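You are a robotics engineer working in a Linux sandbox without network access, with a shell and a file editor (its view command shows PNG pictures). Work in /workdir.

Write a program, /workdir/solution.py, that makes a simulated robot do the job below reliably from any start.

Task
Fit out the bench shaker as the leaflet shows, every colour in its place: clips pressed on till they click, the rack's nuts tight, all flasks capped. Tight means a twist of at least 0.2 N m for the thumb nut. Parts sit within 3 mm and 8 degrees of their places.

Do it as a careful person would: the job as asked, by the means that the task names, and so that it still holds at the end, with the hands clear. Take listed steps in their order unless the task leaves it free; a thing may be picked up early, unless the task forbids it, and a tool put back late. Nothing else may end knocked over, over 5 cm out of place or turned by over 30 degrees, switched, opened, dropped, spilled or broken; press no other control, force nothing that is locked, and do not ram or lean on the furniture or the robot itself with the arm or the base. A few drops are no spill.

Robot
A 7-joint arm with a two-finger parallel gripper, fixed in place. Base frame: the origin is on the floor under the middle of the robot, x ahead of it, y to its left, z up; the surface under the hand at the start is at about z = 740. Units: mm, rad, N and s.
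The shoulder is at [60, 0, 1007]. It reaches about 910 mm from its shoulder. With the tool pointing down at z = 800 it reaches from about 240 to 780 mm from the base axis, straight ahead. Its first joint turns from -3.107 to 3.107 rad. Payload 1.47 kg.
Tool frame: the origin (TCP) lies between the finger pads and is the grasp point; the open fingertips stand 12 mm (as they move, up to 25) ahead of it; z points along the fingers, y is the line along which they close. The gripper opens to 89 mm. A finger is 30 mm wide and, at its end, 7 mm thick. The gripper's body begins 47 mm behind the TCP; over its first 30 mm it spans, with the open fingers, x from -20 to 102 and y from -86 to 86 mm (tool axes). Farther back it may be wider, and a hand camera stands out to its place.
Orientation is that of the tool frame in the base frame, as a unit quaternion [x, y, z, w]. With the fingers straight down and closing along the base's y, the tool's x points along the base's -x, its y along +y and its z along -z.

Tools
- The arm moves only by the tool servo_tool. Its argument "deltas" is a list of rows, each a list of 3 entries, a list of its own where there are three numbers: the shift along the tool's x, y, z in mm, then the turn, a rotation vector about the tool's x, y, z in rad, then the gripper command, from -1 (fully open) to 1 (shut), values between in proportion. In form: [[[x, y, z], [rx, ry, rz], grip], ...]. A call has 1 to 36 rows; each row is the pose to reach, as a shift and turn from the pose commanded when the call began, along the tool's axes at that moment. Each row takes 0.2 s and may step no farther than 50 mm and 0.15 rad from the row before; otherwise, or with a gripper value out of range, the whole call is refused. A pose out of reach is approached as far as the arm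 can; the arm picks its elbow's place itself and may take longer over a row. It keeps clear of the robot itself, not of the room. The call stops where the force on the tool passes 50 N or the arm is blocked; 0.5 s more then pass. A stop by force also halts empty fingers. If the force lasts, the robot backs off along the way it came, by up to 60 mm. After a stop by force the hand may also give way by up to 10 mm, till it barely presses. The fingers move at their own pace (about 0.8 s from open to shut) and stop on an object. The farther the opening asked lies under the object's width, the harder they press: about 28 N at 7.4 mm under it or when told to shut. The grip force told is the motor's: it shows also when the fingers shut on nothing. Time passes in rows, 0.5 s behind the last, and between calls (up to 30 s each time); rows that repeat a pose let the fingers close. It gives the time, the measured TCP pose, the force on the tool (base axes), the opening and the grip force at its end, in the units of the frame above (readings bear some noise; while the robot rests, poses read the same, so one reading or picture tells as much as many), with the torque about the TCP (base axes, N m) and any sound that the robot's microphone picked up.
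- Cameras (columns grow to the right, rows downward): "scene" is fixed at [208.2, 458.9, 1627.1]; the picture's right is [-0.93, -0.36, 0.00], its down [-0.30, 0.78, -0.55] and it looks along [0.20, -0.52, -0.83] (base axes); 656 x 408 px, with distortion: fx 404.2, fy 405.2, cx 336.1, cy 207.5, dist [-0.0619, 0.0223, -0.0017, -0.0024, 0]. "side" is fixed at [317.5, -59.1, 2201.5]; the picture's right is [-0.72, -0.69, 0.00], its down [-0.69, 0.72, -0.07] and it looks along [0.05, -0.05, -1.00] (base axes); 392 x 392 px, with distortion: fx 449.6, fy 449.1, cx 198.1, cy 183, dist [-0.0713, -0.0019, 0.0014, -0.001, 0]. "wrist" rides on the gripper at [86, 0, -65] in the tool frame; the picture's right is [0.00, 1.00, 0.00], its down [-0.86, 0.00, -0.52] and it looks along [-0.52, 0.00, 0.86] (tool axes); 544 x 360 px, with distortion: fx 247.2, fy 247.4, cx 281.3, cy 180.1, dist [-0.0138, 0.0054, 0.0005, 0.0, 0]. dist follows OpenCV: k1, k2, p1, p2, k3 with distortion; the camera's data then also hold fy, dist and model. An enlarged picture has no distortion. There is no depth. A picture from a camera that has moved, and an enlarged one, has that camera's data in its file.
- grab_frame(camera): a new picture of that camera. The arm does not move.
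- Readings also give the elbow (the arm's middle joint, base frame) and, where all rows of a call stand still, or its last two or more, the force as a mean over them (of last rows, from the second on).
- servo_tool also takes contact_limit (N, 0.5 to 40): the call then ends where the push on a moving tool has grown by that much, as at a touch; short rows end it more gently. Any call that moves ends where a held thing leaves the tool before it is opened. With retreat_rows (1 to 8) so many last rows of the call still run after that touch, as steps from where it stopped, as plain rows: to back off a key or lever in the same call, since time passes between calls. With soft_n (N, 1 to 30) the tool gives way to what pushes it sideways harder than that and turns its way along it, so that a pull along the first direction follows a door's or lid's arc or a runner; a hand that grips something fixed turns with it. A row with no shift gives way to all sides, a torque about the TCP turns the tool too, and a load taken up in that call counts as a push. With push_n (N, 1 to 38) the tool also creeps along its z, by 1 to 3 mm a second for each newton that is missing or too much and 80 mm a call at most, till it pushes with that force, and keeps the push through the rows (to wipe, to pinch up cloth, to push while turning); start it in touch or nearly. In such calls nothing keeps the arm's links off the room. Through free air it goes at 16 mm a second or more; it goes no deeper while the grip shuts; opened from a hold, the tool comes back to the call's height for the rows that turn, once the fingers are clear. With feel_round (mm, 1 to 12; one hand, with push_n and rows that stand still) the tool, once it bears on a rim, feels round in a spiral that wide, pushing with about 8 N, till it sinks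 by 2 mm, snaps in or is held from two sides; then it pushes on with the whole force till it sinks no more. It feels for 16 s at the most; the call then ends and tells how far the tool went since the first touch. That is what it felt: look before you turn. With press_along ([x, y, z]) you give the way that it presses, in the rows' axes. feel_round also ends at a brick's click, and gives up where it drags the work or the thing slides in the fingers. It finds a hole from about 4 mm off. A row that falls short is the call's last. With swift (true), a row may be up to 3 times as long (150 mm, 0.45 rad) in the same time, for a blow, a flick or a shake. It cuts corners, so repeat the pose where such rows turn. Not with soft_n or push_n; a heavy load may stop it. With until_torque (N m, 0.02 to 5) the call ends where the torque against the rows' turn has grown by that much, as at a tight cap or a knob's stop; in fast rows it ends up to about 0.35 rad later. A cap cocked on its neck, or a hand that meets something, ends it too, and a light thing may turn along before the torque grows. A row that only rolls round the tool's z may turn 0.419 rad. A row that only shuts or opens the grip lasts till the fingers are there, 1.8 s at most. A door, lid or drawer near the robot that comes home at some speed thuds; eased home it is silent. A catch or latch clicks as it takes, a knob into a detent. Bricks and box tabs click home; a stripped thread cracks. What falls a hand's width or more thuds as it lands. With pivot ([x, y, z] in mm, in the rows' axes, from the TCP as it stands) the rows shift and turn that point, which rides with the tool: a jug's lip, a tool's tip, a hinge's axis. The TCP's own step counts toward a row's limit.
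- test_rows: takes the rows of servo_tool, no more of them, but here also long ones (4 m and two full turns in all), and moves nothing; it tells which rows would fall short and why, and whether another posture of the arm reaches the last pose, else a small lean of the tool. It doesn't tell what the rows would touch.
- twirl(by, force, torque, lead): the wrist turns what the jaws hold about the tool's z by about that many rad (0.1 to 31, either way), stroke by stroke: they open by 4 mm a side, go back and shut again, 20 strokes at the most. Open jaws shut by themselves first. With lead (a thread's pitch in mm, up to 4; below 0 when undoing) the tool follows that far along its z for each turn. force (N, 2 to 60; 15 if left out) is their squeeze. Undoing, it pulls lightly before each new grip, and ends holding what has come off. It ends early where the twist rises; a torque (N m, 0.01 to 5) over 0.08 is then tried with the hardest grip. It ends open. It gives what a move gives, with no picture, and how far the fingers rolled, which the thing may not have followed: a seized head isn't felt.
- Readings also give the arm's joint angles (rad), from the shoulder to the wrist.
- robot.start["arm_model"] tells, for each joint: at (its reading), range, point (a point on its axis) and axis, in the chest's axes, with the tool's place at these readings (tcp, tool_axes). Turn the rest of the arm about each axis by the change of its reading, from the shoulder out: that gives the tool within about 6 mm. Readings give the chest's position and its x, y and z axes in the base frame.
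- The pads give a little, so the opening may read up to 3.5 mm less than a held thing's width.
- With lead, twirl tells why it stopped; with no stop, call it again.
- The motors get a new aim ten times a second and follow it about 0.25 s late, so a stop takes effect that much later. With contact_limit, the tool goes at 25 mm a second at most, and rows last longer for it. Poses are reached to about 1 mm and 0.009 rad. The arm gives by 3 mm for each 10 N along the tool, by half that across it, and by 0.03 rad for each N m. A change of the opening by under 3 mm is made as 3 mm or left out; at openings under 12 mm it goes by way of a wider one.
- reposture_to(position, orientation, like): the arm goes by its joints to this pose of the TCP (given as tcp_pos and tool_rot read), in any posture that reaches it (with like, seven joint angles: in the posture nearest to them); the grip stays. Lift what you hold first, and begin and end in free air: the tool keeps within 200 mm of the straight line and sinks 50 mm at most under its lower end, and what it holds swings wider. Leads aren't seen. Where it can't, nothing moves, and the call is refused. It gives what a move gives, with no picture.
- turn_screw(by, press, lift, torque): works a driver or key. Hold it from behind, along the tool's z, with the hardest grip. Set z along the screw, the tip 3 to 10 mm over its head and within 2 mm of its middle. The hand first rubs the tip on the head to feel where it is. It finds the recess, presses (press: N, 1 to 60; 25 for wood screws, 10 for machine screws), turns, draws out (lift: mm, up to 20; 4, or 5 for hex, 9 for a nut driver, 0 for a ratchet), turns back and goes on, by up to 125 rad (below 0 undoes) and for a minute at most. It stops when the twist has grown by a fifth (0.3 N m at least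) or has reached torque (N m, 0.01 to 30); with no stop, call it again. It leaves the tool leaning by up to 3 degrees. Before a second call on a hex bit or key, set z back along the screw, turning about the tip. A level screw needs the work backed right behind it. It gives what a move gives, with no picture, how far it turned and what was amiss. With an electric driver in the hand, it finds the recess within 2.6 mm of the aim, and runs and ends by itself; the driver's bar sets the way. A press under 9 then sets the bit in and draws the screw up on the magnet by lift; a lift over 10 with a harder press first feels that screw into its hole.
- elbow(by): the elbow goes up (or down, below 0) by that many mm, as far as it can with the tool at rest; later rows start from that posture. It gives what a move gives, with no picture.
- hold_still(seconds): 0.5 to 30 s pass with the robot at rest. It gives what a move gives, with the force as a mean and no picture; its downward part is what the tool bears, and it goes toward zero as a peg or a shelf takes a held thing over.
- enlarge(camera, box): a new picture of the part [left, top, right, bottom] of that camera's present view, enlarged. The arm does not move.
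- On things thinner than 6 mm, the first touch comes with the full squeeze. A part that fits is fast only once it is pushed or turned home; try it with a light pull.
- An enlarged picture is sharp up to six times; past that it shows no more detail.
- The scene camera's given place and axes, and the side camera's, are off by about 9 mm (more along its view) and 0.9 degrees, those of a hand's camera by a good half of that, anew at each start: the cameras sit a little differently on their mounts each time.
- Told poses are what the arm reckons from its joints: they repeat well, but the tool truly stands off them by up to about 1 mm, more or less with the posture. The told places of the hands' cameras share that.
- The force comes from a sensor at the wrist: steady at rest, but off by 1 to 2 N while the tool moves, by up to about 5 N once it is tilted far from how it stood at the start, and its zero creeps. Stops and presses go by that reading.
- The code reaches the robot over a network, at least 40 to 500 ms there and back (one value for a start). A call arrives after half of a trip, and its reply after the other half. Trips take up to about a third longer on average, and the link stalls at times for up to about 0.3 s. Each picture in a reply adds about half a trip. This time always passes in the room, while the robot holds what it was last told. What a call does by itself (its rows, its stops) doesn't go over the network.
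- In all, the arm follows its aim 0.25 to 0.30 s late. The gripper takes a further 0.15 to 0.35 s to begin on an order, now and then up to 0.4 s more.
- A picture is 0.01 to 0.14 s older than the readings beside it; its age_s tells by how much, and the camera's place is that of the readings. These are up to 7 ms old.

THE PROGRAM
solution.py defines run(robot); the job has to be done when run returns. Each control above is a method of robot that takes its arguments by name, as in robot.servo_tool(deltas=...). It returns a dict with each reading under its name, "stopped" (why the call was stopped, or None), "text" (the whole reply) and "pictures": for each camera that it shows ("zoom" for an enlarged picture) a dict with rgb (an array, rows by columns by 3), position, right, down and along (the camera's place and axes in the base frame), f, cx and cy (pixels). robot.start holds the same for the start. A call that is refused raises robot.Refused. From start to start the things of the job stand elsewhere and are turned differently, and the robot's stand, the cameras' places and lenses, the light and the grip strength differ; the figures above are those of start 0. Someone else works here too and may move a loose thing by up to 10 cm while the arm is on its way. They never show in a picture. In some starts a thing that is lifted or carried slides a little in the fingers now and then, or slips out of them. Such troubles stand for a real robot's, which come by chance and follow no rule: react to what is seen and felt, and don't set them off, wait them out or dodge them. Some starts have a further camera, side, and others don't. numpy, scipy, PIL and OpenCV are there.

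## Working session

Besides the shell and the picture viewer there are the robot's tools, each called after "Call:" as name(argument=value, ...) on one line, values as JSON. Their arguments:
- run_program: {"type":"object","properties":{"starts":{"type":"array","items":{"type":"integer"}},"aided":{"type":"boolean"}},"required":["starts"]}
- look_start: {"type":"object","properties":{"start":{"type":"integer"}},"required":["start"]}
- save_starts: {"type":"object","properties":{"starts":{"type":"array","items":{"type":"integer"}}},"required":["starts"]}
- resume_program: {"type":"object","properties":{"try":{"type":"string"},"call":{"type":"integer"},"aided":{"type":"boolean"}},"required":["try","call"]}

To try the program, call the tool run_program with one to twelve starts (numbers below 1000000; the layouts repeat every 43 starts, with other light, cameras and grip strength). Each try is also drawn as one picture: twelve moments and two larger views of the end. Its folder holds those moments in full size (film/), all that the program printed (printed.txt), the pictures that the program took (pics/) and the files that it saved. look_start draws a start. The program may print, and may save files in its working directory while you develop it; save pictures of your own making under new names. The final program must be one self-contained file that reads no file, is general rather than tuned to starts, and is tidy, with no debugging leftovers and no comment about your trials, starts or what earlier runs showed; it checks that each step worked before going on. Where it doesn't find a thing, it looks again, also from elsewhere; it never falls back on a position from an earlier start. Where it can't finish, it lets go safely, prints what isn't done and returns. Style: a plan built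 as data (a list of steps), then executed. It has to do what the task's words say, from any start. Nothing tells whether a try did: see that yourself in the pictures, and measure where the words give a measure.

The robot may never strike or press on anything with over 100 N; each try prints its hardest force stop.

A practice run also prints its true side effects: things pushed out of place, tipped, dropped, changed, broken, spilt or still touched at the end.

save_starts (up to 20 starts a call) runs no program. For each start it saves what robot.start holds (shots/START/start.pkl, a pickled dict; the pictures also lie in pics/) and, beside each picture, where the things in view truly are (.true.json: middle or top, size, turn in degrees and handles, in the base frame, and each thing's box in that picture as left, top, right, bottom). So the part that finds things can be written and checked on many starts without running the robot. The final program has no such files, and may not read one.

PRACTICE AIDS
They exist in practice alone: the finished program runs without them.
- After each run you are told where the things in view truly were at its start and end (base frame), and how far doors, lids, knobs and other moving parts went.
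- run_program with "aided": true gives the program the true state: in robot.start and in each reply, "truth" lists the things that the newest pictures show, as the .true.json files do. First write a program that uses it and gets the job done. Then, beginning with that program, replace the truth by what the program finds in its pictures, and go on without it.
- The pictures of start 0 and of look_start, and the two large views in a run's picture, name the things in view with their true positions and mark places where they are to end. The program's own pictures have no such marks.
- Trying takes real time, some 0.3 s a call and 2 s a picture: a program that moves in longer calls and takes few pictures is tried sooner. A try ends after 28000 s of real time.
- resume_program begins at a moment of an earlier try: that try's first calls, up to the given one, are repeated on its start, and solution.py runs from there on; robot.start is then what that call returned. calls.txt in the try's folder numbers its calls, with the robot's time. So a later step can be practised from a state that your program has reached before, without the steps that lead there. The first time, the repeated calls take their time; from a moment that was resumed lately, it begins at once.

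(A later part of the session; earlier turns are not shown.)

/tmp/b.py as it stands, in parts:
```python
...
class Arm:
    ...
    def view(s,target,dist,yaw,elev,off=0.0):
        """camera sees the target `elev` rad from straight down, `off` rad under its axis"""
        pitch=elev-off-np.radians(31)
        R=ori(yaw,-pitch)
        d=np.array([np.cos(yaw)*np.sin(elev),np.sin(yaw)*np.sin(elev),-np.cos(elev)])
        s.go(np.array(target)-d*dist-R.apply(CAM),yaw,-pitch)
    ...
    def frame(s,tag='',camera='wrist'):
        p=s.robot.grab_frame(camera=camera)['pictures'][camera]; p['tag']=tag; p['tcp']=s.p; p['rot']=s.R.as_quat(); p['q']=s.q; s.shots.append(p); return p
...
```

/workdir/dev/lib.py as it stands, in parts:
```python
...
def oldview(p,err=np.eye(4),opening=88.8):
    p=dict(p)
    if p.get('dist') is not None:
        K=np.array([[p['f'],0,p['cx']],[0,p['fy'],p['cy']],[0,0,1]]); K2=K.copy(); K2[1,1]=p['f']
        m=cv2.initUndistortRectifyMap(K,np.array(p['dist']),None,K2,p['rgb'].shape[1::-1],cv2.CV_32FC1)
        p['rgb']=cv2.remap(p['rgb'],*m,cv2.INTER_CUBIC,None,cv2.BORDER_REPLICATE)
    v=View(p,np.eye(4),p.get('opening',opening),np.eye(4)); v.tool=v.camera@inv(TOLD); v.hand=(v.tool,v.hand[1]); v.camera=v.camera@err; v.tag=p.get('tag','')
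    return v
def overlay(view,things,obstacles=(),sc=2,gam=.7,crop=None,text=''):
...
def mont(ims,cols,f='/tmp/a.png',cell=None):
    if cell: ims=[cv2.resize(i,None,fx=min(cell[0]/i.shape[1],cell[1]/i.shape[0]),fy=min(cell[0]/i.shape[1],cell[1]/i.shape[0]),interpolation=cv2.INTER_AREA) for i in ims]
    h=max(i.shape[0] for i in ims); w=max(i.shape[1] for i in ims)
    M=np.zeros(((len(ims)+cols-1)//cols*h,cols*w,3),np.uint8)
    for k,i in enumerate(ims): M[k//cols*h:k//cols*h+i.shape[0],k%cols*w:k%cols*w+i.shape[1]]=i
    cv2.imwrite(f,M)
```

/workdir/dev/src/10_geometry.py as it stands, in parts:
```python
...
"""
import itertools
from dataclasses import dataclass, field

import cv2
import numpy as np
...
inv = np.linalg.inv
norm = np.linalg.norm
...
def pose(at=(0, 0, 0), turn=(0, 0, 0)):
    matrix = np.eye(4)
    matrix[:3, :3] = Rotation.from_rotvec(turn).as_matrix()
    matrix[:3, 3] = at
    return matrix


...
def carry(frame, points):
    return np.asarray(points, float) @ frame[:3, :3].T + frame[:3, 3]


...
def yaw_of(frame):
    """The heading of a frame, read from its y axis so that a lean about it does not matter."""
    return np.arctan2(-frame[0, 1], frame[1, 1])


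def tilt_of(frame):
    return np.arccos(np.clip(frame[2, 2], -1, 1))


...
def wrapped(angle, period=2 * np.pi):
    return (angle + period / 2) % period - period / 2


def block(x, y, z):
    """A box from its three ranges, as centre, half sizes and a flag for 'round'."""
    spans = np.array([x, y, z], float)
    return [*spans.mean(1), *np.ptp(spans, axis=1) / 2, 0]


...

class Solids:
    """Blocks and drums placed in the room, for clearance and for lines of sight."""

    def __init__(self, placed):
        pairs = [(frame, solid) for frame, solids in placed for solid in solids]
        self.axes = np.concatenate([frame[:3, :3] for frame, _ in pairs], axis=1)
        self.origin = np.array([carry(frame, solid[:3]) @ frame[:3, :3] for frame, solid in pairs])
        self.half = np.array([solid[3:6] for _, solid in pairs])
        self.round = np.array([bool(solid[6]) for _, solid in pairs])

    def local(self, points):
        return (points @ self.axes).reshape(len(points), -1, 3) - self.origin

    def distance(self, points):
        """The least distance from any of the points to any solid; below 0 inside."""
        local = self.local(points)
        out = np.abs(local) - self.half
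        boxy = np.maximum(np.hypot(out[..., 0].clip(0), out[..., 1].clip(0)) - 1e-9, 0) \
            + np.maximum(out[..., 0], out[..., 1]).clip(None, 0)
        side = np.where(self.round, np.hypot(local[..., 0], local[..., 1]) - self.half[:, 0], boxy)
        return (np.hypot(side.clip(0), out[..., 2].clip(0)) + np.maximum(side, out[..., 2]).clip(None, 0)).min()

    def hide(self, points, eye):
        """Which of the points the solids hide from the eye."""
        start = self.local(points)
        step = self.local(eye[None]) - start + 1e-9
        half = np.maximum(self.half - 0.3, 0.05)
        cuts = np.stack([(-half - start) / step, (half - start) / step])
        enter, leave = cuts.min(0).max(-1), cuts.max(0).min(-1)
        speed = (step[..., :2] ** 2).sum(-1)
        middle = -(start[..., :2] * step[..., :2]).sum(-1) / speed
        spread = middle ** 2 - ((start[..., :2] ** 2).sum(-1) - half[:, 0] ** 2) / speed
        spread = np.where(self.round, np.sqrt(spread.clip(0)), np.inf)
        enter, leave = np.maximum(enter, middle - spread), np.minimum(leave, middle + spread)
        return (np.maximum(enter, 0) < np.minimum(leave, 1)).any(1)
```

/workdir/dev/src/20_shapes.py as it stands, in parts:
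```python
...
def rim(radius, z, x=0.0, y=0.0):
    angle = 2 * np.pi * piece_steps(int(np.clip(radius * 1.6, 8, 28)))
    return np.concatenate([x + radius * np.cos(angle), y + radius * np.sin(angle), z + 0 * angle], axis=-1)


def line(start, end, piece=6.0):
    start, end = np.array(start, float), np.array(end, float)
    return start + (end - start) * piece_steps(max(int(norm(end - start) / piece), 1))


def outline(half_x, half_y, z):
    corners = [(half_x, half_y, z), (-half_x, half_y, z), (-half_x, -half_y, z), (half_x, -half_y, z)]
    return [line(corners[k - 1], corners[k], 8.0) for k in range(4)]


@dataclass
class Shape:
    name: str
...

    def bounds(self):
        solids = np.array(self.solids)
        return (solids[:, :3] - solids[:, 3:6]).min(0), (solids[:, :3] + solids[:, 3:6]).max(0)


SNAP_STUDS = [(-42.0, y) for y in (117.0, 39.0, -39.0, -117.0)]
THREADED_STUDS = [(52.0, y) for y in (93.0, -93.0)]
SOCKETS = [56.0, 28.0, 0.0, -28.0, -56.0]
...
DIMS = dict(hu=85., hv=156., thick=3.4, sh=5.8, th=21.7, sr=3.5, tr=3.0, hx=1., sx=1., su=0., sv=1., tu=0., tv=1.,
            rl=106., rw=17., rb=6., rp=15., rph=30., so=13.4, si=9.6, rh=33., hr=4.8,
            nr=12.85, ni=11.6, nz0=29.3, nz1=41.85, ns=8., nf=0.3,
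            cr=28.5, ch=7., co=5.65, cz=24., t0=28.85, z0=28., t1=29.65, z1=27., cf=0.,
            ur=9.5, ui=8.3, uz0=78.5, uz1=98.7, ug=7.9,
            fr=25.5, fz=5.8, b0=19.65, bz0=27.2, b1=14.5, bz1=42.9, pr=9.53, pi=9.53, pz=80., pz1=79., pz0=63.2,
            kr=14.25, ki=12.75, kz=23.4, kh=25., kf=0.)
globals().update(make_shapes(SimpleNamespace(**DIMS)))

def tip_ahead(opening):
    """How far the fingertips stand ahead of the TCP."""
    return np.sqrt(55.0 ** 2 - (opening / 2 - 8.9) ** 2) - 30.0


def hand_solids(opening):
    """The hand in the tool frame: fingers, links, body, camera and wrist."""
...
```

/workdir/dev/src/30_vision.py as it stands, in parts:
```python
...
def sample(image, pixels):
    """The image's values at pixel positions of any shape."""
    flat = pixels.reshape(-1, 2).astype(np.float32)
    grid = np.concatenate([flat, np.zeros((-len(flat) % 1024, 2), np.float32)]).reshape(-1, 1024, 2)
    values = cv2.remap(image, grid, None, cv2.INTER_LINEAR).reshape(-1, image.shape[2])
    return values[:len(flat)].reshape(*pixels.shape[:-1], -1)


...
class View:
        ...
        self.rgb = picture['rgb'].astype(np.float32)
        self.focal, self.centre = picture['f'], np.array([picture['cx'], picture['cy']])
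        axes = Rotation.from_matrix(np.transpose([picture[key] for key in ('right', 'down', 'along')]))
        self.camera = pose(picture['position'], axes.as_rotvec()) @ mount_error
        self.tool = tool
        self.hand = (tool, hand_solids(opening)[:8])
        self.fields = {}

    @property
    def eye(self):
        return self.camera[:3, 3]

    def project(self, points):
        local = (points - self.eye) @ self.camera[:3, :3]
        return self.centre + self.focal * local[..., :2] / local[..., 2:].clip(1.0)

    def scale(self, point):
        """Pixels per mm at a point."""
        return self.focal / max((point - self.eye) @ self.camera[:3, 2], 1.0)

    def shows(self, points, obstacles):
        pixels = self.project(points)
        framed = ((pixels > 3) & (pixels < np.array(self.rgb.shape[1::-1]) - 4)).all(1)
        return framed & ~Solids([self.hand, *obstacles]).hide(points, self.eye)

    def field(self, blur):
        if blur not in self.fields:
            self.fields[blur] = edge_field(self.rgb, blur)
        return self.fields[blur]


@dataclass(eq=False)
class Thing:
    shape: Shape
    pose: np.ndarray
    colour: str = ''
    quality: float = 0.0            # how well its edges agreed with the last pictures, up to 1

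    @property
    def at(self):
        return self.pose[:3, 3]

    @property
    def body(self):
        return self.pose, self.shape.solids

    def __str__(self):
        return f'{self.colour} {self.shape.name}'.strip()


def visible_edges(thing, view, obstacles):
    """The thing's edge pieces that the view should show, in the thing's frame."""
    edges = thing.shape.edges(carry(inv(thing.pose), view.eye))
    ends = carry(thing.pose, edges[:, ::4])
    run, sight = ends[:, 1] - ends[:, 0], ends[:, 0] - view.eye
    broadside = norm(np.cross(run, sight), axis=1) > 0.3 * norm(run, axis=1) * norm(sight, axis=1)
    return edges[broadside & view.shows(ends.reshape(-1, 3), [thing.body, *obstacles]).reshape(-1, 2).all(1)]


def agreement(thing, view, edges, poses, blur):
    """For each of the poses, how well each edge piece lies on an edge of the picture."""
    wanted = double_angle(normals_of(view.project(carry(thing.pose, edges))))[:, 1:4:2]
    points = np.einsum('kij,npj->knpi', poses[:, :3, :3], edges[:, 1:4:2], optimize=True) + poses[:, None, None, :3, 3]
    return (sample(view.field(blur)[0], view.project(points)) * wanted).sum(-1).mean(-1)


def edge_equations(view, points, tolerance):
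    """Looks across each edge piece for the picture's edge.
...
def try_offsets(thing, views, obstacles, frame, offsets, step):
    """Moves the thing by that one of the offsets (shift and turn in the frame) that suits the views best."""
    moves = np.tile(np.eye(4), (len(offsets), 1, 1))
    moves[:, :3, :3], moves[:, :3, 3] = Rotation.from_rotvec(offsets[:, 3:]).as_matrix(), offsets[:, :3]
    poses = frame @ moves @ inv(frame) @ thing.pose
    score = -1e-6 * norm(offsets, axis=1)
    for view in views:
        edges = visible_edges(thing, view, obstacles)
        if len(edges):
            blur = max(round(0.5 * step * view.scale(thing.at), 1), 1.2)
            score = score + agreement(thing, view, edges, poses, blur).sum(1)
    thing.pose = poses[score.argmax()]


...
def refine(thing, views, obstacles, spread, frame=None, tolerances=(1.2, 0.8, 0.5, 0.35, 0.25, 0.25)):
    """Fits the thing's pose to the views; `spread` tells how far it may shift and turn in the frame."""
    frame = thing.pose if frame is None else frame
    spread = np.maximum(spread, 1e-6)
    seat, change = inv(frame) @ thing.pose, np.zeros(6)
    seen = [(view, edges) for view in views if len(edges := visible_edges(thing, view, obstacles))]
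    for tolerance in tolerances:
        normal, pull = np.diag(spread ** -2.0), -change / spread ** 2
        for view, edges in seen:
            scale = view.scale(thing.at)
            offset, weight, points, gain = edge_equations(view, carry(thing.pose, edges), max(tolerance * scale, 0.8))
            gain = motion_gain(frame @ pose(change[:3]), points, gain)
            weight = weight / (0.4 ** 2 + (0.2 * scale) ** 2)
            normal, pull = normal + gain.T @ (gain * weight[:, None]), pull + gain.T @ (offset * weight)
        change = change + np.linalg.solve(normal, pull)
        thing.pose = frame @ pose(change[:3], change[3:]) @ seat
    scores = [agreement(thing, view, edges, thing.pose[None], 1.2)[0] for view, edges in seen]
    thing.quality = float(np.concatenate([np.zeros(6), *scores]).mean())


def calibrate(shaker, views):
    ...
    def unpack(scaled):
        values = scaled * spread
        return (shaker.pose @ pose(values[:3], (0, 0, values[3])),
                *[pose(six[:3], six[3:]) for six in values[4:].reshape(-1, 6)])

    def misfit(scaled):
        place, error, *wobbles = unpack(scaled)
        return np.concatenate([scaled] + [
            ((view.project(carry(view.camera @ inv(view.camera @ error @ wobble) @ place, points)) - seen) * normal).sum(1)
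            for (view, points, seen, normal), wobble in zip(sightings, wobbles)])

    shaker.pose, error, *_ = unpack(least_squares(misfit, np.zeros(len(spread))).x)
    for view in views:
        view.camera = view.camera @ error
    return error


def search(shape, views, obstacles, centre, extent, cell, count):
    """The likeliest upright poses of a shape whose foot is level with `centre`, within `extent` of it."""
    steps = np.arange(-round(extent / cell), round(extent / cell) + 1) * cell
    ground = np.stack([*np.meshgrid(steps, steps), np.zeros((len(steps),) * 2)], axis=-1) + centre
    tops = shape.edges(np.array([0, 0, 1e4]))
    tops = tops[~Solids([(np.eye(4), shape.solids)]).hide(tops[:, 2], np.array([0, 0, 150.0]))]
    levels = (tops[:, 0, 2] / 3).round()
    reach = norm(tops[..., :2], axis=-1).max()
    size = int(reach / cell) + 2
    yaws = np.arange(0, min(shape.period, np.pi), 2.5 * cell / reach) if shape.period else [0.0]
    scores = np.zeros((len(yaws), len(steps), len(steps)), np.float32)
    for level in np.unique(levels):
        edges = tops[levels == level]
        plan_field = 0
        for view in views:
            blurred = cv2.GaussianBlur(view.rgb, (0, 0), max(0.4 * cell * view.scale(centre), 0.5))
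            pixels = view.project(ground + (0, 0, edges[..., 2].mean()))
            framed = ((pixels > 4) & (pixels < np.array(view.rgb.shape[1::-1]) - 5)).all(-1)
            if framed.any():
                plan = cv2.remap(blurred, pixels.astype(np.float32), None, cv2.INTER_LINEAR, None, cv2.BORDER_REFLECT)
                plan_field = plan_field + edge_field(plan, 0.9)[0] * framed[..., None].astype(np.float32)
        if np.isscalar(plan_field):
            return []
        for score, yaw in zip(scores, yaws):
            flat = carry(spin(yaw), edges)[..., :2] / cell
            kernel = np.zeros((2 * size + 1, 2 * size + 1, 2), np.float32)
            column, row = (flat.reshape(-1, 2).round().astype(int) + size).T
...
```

View /tmp/a.png

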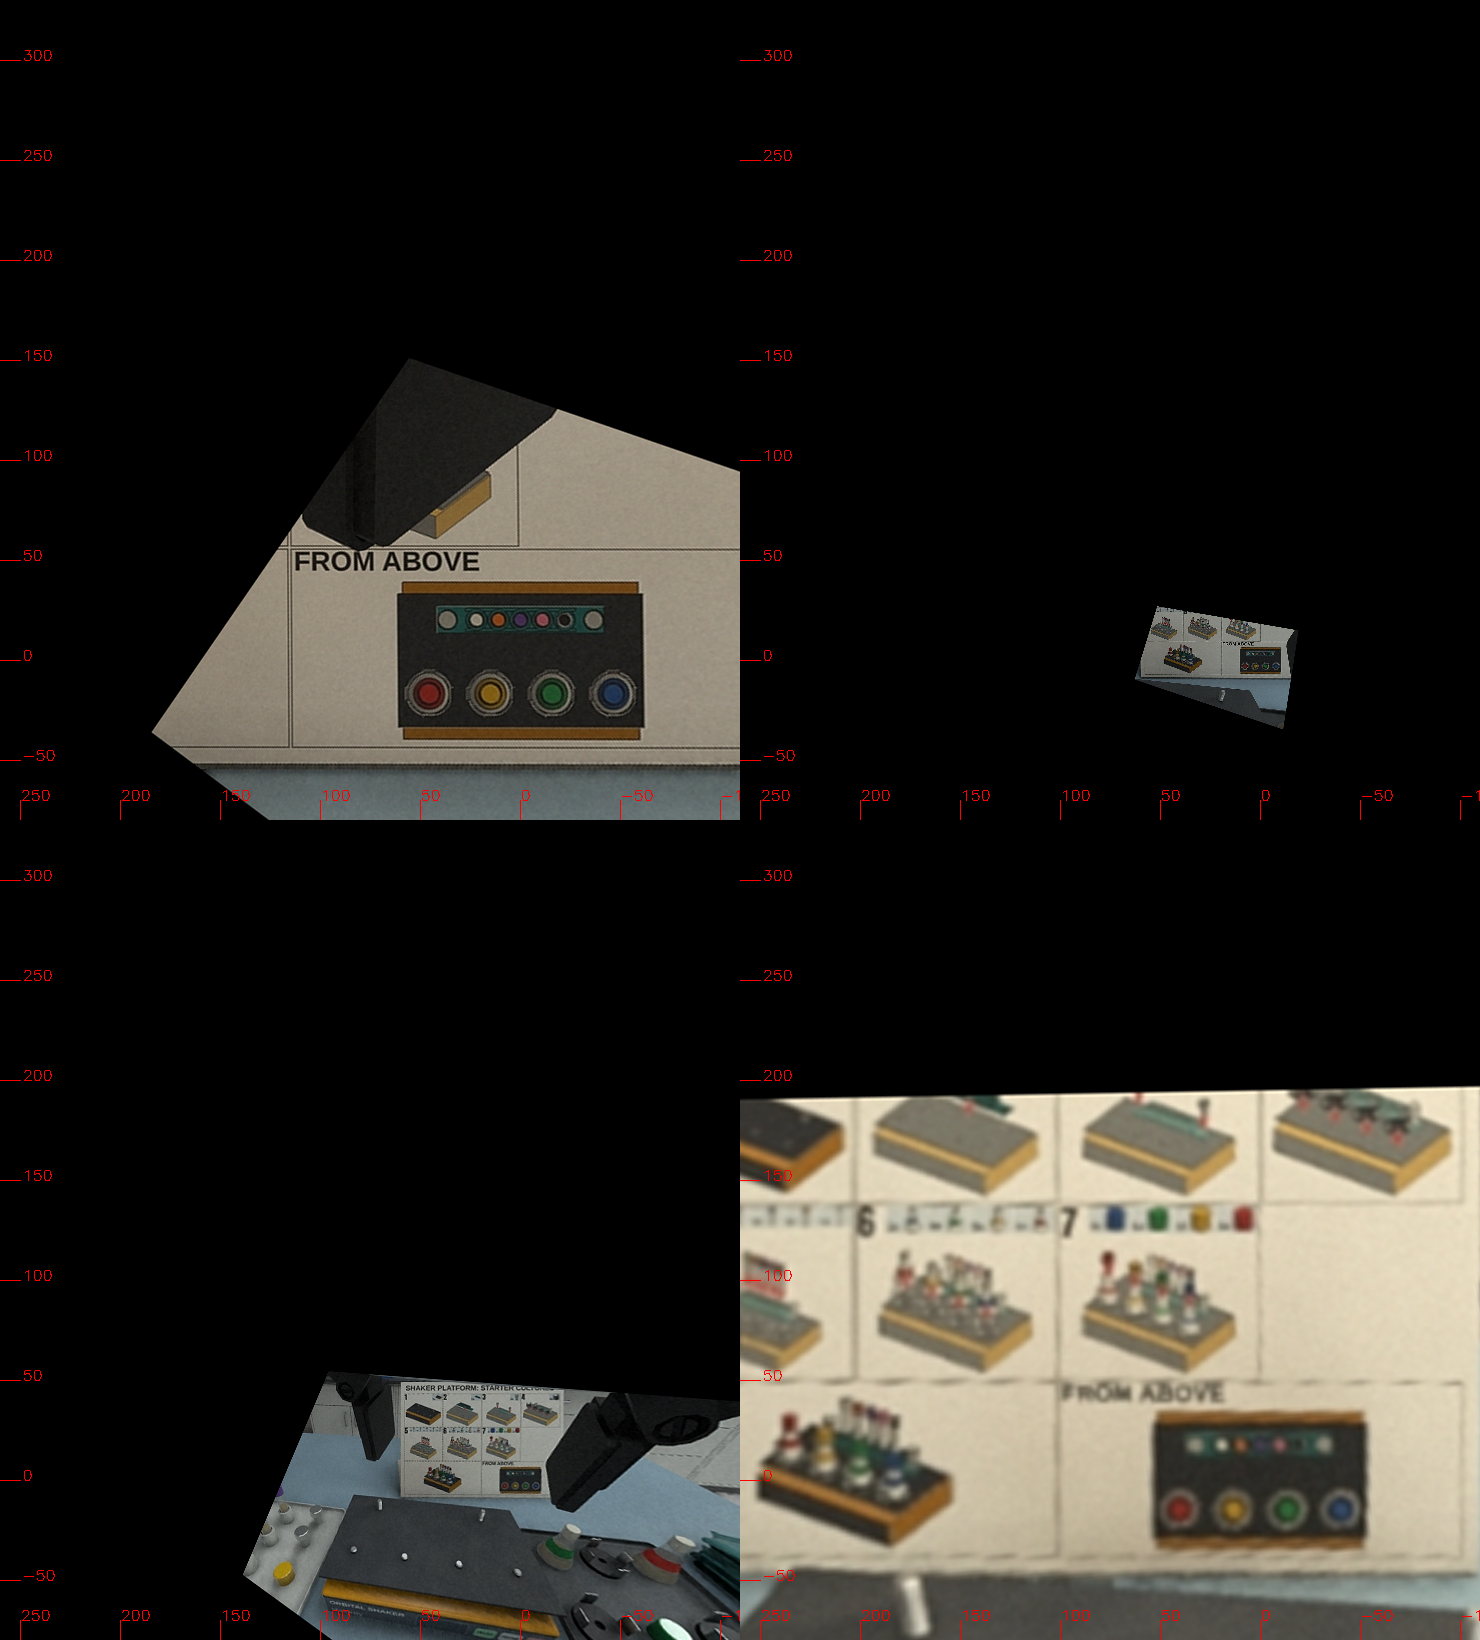

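```bash
cd /workdir; grep -h -i -E "touch|stopp|snap|twirl|rolled" runs/009_start0/printed.txt | cut -c1-420 | head -24; cat dev/ex4.py | grep -n -i -E "twirl|contact_limit|push_n" | head
```

```text
STOP stopped in row 1: the force on the tool changed by as much as was asked; the commanded pose now lies on the row's line, as far along as the tool got
down t 62.8 [611.9, -192.7, 879.1] F [0.0, -0.2, 0.2] M [0.06, 0.02, 0.01] op 26.0 28.0 q7 -0.326 ["stopped in row 5: the force on the tool changed by as much as was asked; the commanded pose now lies on the row's line, as far along as the tool got"] ['stopped in row 5']
twirl t 129.2 [612.2, -192.7, 874.9] F [0.1, -0.32, -0.11] M [0.04, 0.02, -0.01] op 38.5 0.1 q7 2.932 ['fingers rolled: 19.199', 'strokes: 7'] ['fingers rolled', 'strokes']
twirl t 192.6 [612.4, -192.9, 871.6] F [-0.1, 0.07, 0.08] M [-0.03, 0.01, -0.01] op 38.5 0.1 q7 2.93 ['fingers rolled: 15.708', 'strokes: 6'] ['fingers rolled', 'strokes']
twirl t 218.6 [612.2, -192.5, 871.2] F [-0.14, -0.15, 0.07] M [0.03, -0.03, -0.01] op 38.5 0.0 q7 1.794 ['fingers rolled: 2.304', 'strokes: 3', 'stopped: the twist at the wrist rose to the torque asked for'] ['fingers rolled', 'strokes']
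down t 241.5 [611.6, -6.4, 879.7] F [-0.5, -0.4, 0.7] M [0.08, -0.05, 0.0] op 26.0 28.2 q7 -0.023 ["stopped in row 5: the force on the tool changed by as much as was asked; the commanded pose now lies on the row's line, as far along as the tool got"] ['stopped in row 5']
twirl t 305.9 [611.5, -6.8, 876.1] F [-0.29, -0.18, 0.28] M [0.03, 0.0, -0.01] op 38.8 0.0 q7 3.047 ['fingers rolled: 19.024', 'strokes: 7'] ['fingers rolled', 'strokes']
twirl t 368.3 [611.9, -6.5, 873.3] F [-0.19, -0.13, -0.02] M [0.0, -0.02, -0.01] op 38.5 0.0 q7 2.738 ['fingers rolled: 15.359', 'strokes: 6'] ['fingers rolled', 'strokes']
twirl t 402.8 [612.1, -6.6, 872.8] F [-0.32, 0.04, 0.33] M [-0.02, -0.01, -0.01] op 38.5 0.0 q7 0.164 ['fingers rolled: 3.176', 'strokes: 4', 'stopped: the twist at the wrist rose to the torque asked for'] ['fingers rolled', 'strokes']
down t 421.2 [518.7, -217.6, 850.1] F [-1.0, -0.7, 1.6] M [0.07, -0.08, 0.0] op 59.5 28.0 q7 -2.011 ["stopped in row 4: the force on the tool changed by as much as was asked; the commanded pose now lies on the row's line, as far along as the tool got"] ['stopped in row 4']
press t 425.8 [518.1, -217.6, 848.4] F [-10.3, 3.3, 20.8] M [0.07, 0.25, -0.02] op 59.5 27.6 q7 -2.009 ['heard: snap'] ['heard']
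down t 447.2 [518.6, -142.3, 850.6] F [-0.7, 0.0, 1.0] M [-0.04, 0.01, -0.02] op 59.5 28.2 q7 -2.142 ["stopped in row 4: the force on the tool changed by as much as was asked; the commanded pose now lies on the row's line, as far along as the tool got"] ['stopped in row 4']
down t 477.5 [518.5, -61.4, 850.6] F [-1.1, 0.2, 1.4] M [-0.03, -0.02, -0.02] op 59.5 27.6 q7 1.41 ["stopped in row 4: the force on the tool changed by as much as was asked; the commanded pose now lies on the row's line, as far along as the tool got"] ['stopped in row 4']
press t 482.1 [518.1, -61.4, 848.5] F [-10.9, 1.6, 21.2] M [0.05, 0.18, -0.01] op 59.5 28.4 q7 1.407 ['heard: snap'] ['heard']
down t 504.4 [522.7, 14.8, 862.2] F [-0.1, -0.1, 0.2] M [0.0, -0.01, -0.02] op 59.5 27.4 q7 1.319 ["stopped in row 4: the force on the tool changed by as much as was asked; the commanded pose now lies on the row's line, as far along as the tool got"] ['stopped in row 4']
8:    a.go([472,287,778],D(180),contact_limit=5)
12:    a.rel([0,0,-33],n=6,contact_limit=10,tag='down'); a.frame('down')
17:        a.go(nut+[797],D(270),contact_limit=5)
20:        a.rel([0,0,-20],n=5,contact_limit=10,tag='down'); a.truth('nut')
22:            r=robot.twirl(by=25,force=15,torque=0.3,lead=1.25); a.say('twirl',r); a.truth('nut')
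30:        a.go(G,D(yaw),pitch,contact_limit=5); a.say('grip',a.grip(None)); a.frame('grip')
34:        a.rel([0,0,-16],n=4,contact_limit=10,tag='down')
```

```bash
cd /workdir; python3 - <<'E'
f='dev/src/10_geometry.py'; s=open(f).read()
a=s.index("class Solids:"); b=s.index("    def hide(")
s=s[:a]+'''class Solids:
    """Blocks and drums placed in the room, for clearance and for lines of sight."""

    def __init__(self, placed):
        pairs = [(frame, solid) for frame, solids in placed for solid in solids]
        self.axes = np.array([frame[:3, :3] for frame, _ in pairs])
        self.centre = np.array([carry(frame, solid[:3]) for frame, solid in pairs])
        self.half = np.array([solid[3:6] for _, solid in pairs])
        self.round = np.array([bool(solid[6]) for _, solid in pairs])
        self.extent = np.einsum('nij,nj->ni', np.abs(self.axes), self.half)

    def local(self, points, which=slice(None)):
        """The points in the frame of each solid: solids by points by 3."""
        return (points - self.centre[which, None]) @ self.axes[which]

    def distance(self, points, enough=30.0):
        """The least distance from the points to the solids, up to `enough`; below 0 inside."""
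        reach = self.extent + enough
        near = ((self.centre + reach > points.min(0)) & (self.centre - reach < points.max(0))).all(1)
        if not near.any():
            return enough
        local = self.local(points, near)
        x, y, z = np.moveaxis(np.abs(local) - self.half[near, None], -1, 0)
        side = np.where(self.round[near, None], np.hypot(local[..., 0], local[..., 1]) - self.half[near, :1],
                        corner_distance(x, y))
        return min(corner_distance(side, z).min(), enough)

    def hide(self, points, eye):
        """Which of the points the solids hide from the eye."""
        start = self.local(points)
        step = self.local(eye[None]) - start + 1e-9
        half = np.maximum(self.half - 0.3, 0.05)[:, None]
        cuts = np.stack([(-half - start) / step, (half - start) / step])
        enter, leave = cuts.min(0).max(-1), cuts.max(0).min(-1)
        speed = (step[..., :2] ** 2).sum(-1)
        middle = -(start[..., :2] * step[..., :2]).sum(-1) / speed
        spread = middle ** 2 - ((start[..., :2] ** 2).sum(-1) - half[..., 0] ** 2) / speed
        spread = np.where(self.round[:, None], np.sqrt(spread.clip(0)), np.inf)
        enter, leave = np.maximum(enter, middle - spread), np.minimum(leave, middle + spread)
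        return (np.maximum(enter, 0) < np.minimum(leave, 1)).any(0)


def corner_distance(a, b):
    """The signed distance to a solid that ends at two faces, from those to the faces."""
    return np.hypot(a.clip(0), b.clip(0)) + np.maximum(a, b).clip(None, 0)


def skin(solids):
    """Points all over the faces of solids."""
    points = []
    for *centre, half_x, half_y, half_z, is_round in solids:
        half = np.array([half_x, half_y, half_z])
        step = 8 if half.max() < 35 else 16
        unit = np.stack(np.meshgrid(*[np.linspace(-1, 1, int(2 * h / step) + 2) for h in half]), -1).reshape(-1, 3)
        unit = unit[np.abs(unit).max(1) == 1]
        if is_round:
            unit[:, :2] /= norm(unit[:, :2], axis=1, keepdims=True).clip(1)
        points.append(centre + unit * half)
    return np.concatenate(points)


'''
s=s.replace("import itertools\nfrom dataclasses import dataclass, field\n","import itertools\nfrom dataclasses import dataclass, field\nfrom functools import lru_cache\n")
open(f,'w').write(s)

f='dev/src/20_shapes.py'; s=open(f).read()
s=s.replace('''
    def bounds(self):
        solids = np.array(self.solids)
        return (solids[:, :3] - solids[:, 3:6]).min(0), (solids[:, :3] + solids[:, 3:6]).max(0)
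''','''
    @property
    def corners(self):
        """The corners of the box round it."""
        solids = np.array(self.solids)
        low, high = (solids[:, :3] - solids[:, 3:6]).min(0), (solids[:, :3] + solids[:, 3:6]).max(0)
        return np.array(list(itertools.product(*zip(low, high))))
''').replace("@dataclass\nclass Shape:","@dataclass(eq=False)\nclass Shape:")
s=s.replace("uz0=78.5","uz0=79.").replace("kr=14.25, ki=12.75","kr=14.2, ki=12.72").replace("fz=5.8","fz=6.5").replace("rl=106., rw=17., rb=6.","rl=105.8, rw=16.9, rb=6.2").replace("z1=27.,","z1=26.8,")
s=s.replace('''

def tip_ahead(''','''

# The leaflet's drawing "from above" is the fitted-out platform at a smaller scale.
DRAWING_SCALE = 0.33
DRAWING = Shape(
    'leaflet', solids=[block((-45, 272), (-112, 307), (-60, 0))],
    marks=[DRAWING_SCALE * edge for edge in (
        *[line(piece[0, 0], piece[-1, -1], 20.0) for piece in outline(85, 156, 0)],
        *[rim(20, 0, x, y)[::2] for x, y in SNAP_STUDS], *[rim(12, 0, x, y)[::2] for x, y in THREADED_STUDS])])


def tip_ahead(''')
s=s.rstrip('\n')+'''


@lru_cache(maxsize=None)
def hand_skin(opening):
    return skin(hand_solids(opening))


'''
open(f,'w').write(s)

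f='dev/src/30_vision.py'; s=open(f).read()
a=s.index("@dataclass(eq=False)\nclass Thing:"); b=s.index("def agreement(")
s=s[:a]+'''@dataclass(eq=False)
class Thing:
    shape: Shape
    pose: np.ndarray
    colour: str = ''
    quality: float = 0.0                            # how well its edges met the last pictures, up to 1
    riders: list = field(default_factory=list)      # what is mounted on it

    @property
    def at(self):
        return self.pose[:3, 3]

    @property
    def body(self):
        return self.pose, self.shape.solids

    def move(self, new_pose):
        for rider in self.riders:
            rider.move(new_pose @ inv(self.pose) @ rider.pose)
        self.pose = new_pose

    def __str__(self):
        return f'{self.colour} {self.shape.name}'.strip()


def visible_edges(thing, view, obstacles):
    """The edge pieces of the thing and its riders that the view should show, in the thing's frame."""
    group = [thing, *thing.riders]
    edges = np.concatenate([carry(one.pose, one.shape.edges(carry(inv(one.pose), view.eye))) for one in group])
    run, sight = edges[:, 4] - edges[:, 0], edges[:, 2] - view.eye
    edges = edges[norm(np.cross(run, sight), axis=1) > 0.3 * norm(run, axis=1) * norm(sight, axis=1)]
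    shown = view.shows(edges[:, ::4].reshape(-1, 3), [*(one.body for one in group), *obstacles])
    return carry(inv(thing.pose), edges[shown.reshape(-1, 2).all(1)])


'''+s[b:]
s=s.replace("    thing.pose = poses[score.argmax()]","    thing.move(poses[score.argmax()])").replace("        thing.pose = frame @ pose(change[:3], change[3:]) @ seat","        thing.move(frame @ pose(change[:3], change[3:]) @ seat)")
s=s.replace('''        framed = ((pixels > 3) & (pixels < np.array(self.rgb.shape[1::-1]) - 4)).all(1)
        return framed & ~Solids([self.hand, *obstacles]).hide(points, self.eye)
''','''        shown = self.frames(pixels)
        shown[shown] = ~Solids([self.hand, *obstacles]).hide(points[shown], self.eye)
        return shown

    def frames(self, pixels):
        return ((pixels > 3) & (pixels < np.array(self.rgb.shape[1::-1]) - 4)).all(-1)
''')
s=s.replace("            framed = ((pixels > 4) & (pixels < np.array(view.rgb.shape[1::-1]) - 5)).all(-1)\n","            framed = view.frames(pixels)\n")
s=s.replace("def search(shape, views, obstacles, centre,","def search(shape, views, centre,")
s=s.replace('''    shaker.pose, error, *_ = unpack(least_squares(misfit, np.zeros(len(spread))).x)
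''','''    place, error, *_ = unpack(least_squares(misfit, np.zeros(len(spread)), max_nfev=6).x)
    shaker.move(place)
''')
s=s.rstrip('\n')+'''


HUES = {'red': 0, 'orange': 24, 'yellow': 46, 'green': 138, 'blue': 215, 'purple': 272, 'pink': 340}
TUBE_COLOURS = ('white', 'black', 'orange', 'purple', 'pink')
FLASK_COLOURS = ('red', 'yellow', 'green', 'blue')


def colour_name(rgb, dark_grey, choices):
    """Which of the choices the colour is, or ''; `dark_grey` is the platform's colour in the same light."""
    hue, saturation, value = cv2.cvtColor(np.float32([[rgb / dark_grey]]), cv2.COLOR_RGB2HSV)[0, 0]
    if saturation < 0.19:
        name = 'white' if value > 1.5 else 'black'
        return name if name in choices else ''
    miss, name = min((abs(wrapped(hue - HUES[name], 360)), name) for name in choices if name in HUES)
    return name if miss < 28 else ''


def find_drawing(view):
    """The leaflet's drawing from above, a dark four-cornered patch on paper; None if the view does not show it."""
    bright = cv2.GaussianBlur(view.rgb, (0, 0), 0.7).max(-1)
    paper = cv2.morphologyEx(bright, cv2.MORPH_CLOSE, np.ones((int(view.focal / 3.5) | 1,) * 2))
    lens = np.array([[view.focal, 0, view.centre[0]], [0, view.focal, view.centre[1]], [0, 0, 1]])
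    corners = DRAWING_SCALE * np.array([(85, 156, 0), (85, -156, 0), (-85, -156, 0), (-85, 156, 0)], float)
    found = []
    for contour in cv2.findContours(np.uint8(bright < 0.5 * paper), cv2.RETR_LIST, cv2.CHAIN_APPROX_NONE)[0]:
        hull = cv2.convexHull(contour)
        quad = cv2.approxPolyDP(hull, 0.03 * cv2.arcLength(hull, True), True)[:, 0].astype(float)
        if len(quad) != 4 or cv2.contourArea(hull) < (view.focal / 12) ** 2:
            continue
        for first in range(4):
            _, turns, places, _ = cv2.solvePnPGeneric(corners, np.roll(quad, first, 0), lens, None,
                                                      flags=cv2.SOLVEPNP_IPPE)
            for turn, place in zip(turns, places):
                drawing = Thing(DRAWING, view.camera @ pose(place.ravel(), turn.ravel()))
                if drawing.pose[2, 0] > 0.6 and drawing.pose[2, 2] > 0 and abs(drawing.pose[2, 1]) < 0.2:
                    refine(drawing, [view], [], [15, 15, 15, 0.1, 0.1, 0.1], tolerances=(2.5, 1.5, 1, 0.6, 0.4))
                    found.append(drawing)
    return max((drawing for drawing in found if drawing.quality > 0.55), key=lambda one: one.quality, default=None)


def read_drawing(drawing, view):
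    """The colours of the tubes and of the flasks from left to right; None unless each shows once."""
    def ink(x, y, radius):
        points = carry(drawing.pose, DRAWING_SCALE * rim(radius, 0, x, y)[:, 0])
        return np.median(sample(view.rgb, view.project(points)), axis=0)

    paper = ink(0, -190, 8)
    tubes = [colour_name(ink(THREADED_STUDS[0][0], y, 3), paper / 3.5, TUBE_COLOURS) for y in SOCKETS]
    flasks = [colour_name(ink(x, y, 7), paper / 3.5, FLASK_COLOURS) for x, y in SNAP_STUDS]
    return (tubes, flasks) if set(tubes) == set(TUBE_COLOURS) and set(flasks) == set(FLASK_COLOURS) else None


'''
open(f,'w').write(s)
E
cat > /tmp/t9.py <<'E'
import sys; sys.path.insert(0,'/workdir/dev')
from lib import *
cals=pickle.load(open('/tmp/cals.pkl','rb')); ims=[]
for s in (26,10,3,15):
    sh=pickle.load(open(f'runs/010_start{s}/shots.pkl','rb')); P,e=cals[s]
    for i in (1,2,7,8):
        v=oldview(sh[i],e); t=time.time(); d=find_drawing(v)
        print(s,i,d and (carry(inv(P),d.at).round(),round(np.degrees(tilt_of(d.pose))),round(np.degrees(yaw_of(inv(P)@d.pose))),round(d.quality,2),read_drawing(d,v)),round(time.time()-t,1))
        if d and i==8: ims.append(overlay(v,[d],crop=30))
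mont(ims,2)
E
python3 /tmp/t9.py
```

```text
26 1 (array([232.,  14., -21.]), 69, 6, 0.75, None) 0.1
26 2 (array([236.,  14., -19.]), 61, 11, 0.88, (['white', 'orange', 'purple', 'pink', 'black'], ['red', 'yellow', 'green', 'blue'])) 0.0
26 7 (array([231.,  19., -18.]), 62, 11, 0.71, None) 0.0
26 8 (array([204.,  18.,   1.]), 78, 26, 0.56, None) 0.0
10 1 (array([206.,  -8., -22.]), 68, 6, 0.74, None) 0.0
10 2 (array([210.,  -8., -19.]), 61, 6, 0.87, (['white', 'orange', 'purple', 'pink', 'black'], ['red', 'yellow', 'green', 'blue'])) 0.0
10 7 (array([204.,  -3., -19.]), 61, 7, 0.76, (['white', 'orange', 'purple', 'pink', 'black'], ['red', 'yellow', 'green', 'blue'])) 0.0
10 8 (array([207.,  -5., -21.]), 58, 9, 0.83, (['white', 'orange', 'purple', 'pink', 'black'], ['red', 'yellow', 'green', 'blue'])) 0.0
3 1 None 0.0
3 2 None 0.0
3 7 (array([ 178., -214.,    5.]), 57, 13, 0.62, None) 0.0
3 8 (array([ 213., -234.,  -17.]), 60, 8, 0.89, (['white', 'orange', 'purple', 'pink', 'black'], ['red', 'yellow', 'green', 'blue'])) 0.0
15 1 None 0.0
15 2 None 0.1
15 7 (array([239., -71., -16.]), 62, 11, 0.71, None) 0.0
15 8 (array([241., -72., -17.]), 60, 12, 0.91, (['white', 'orange', 'purple', 'pink', 'black'], ['red', 'yellow', 'green', 'blue'])) 0.0
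```

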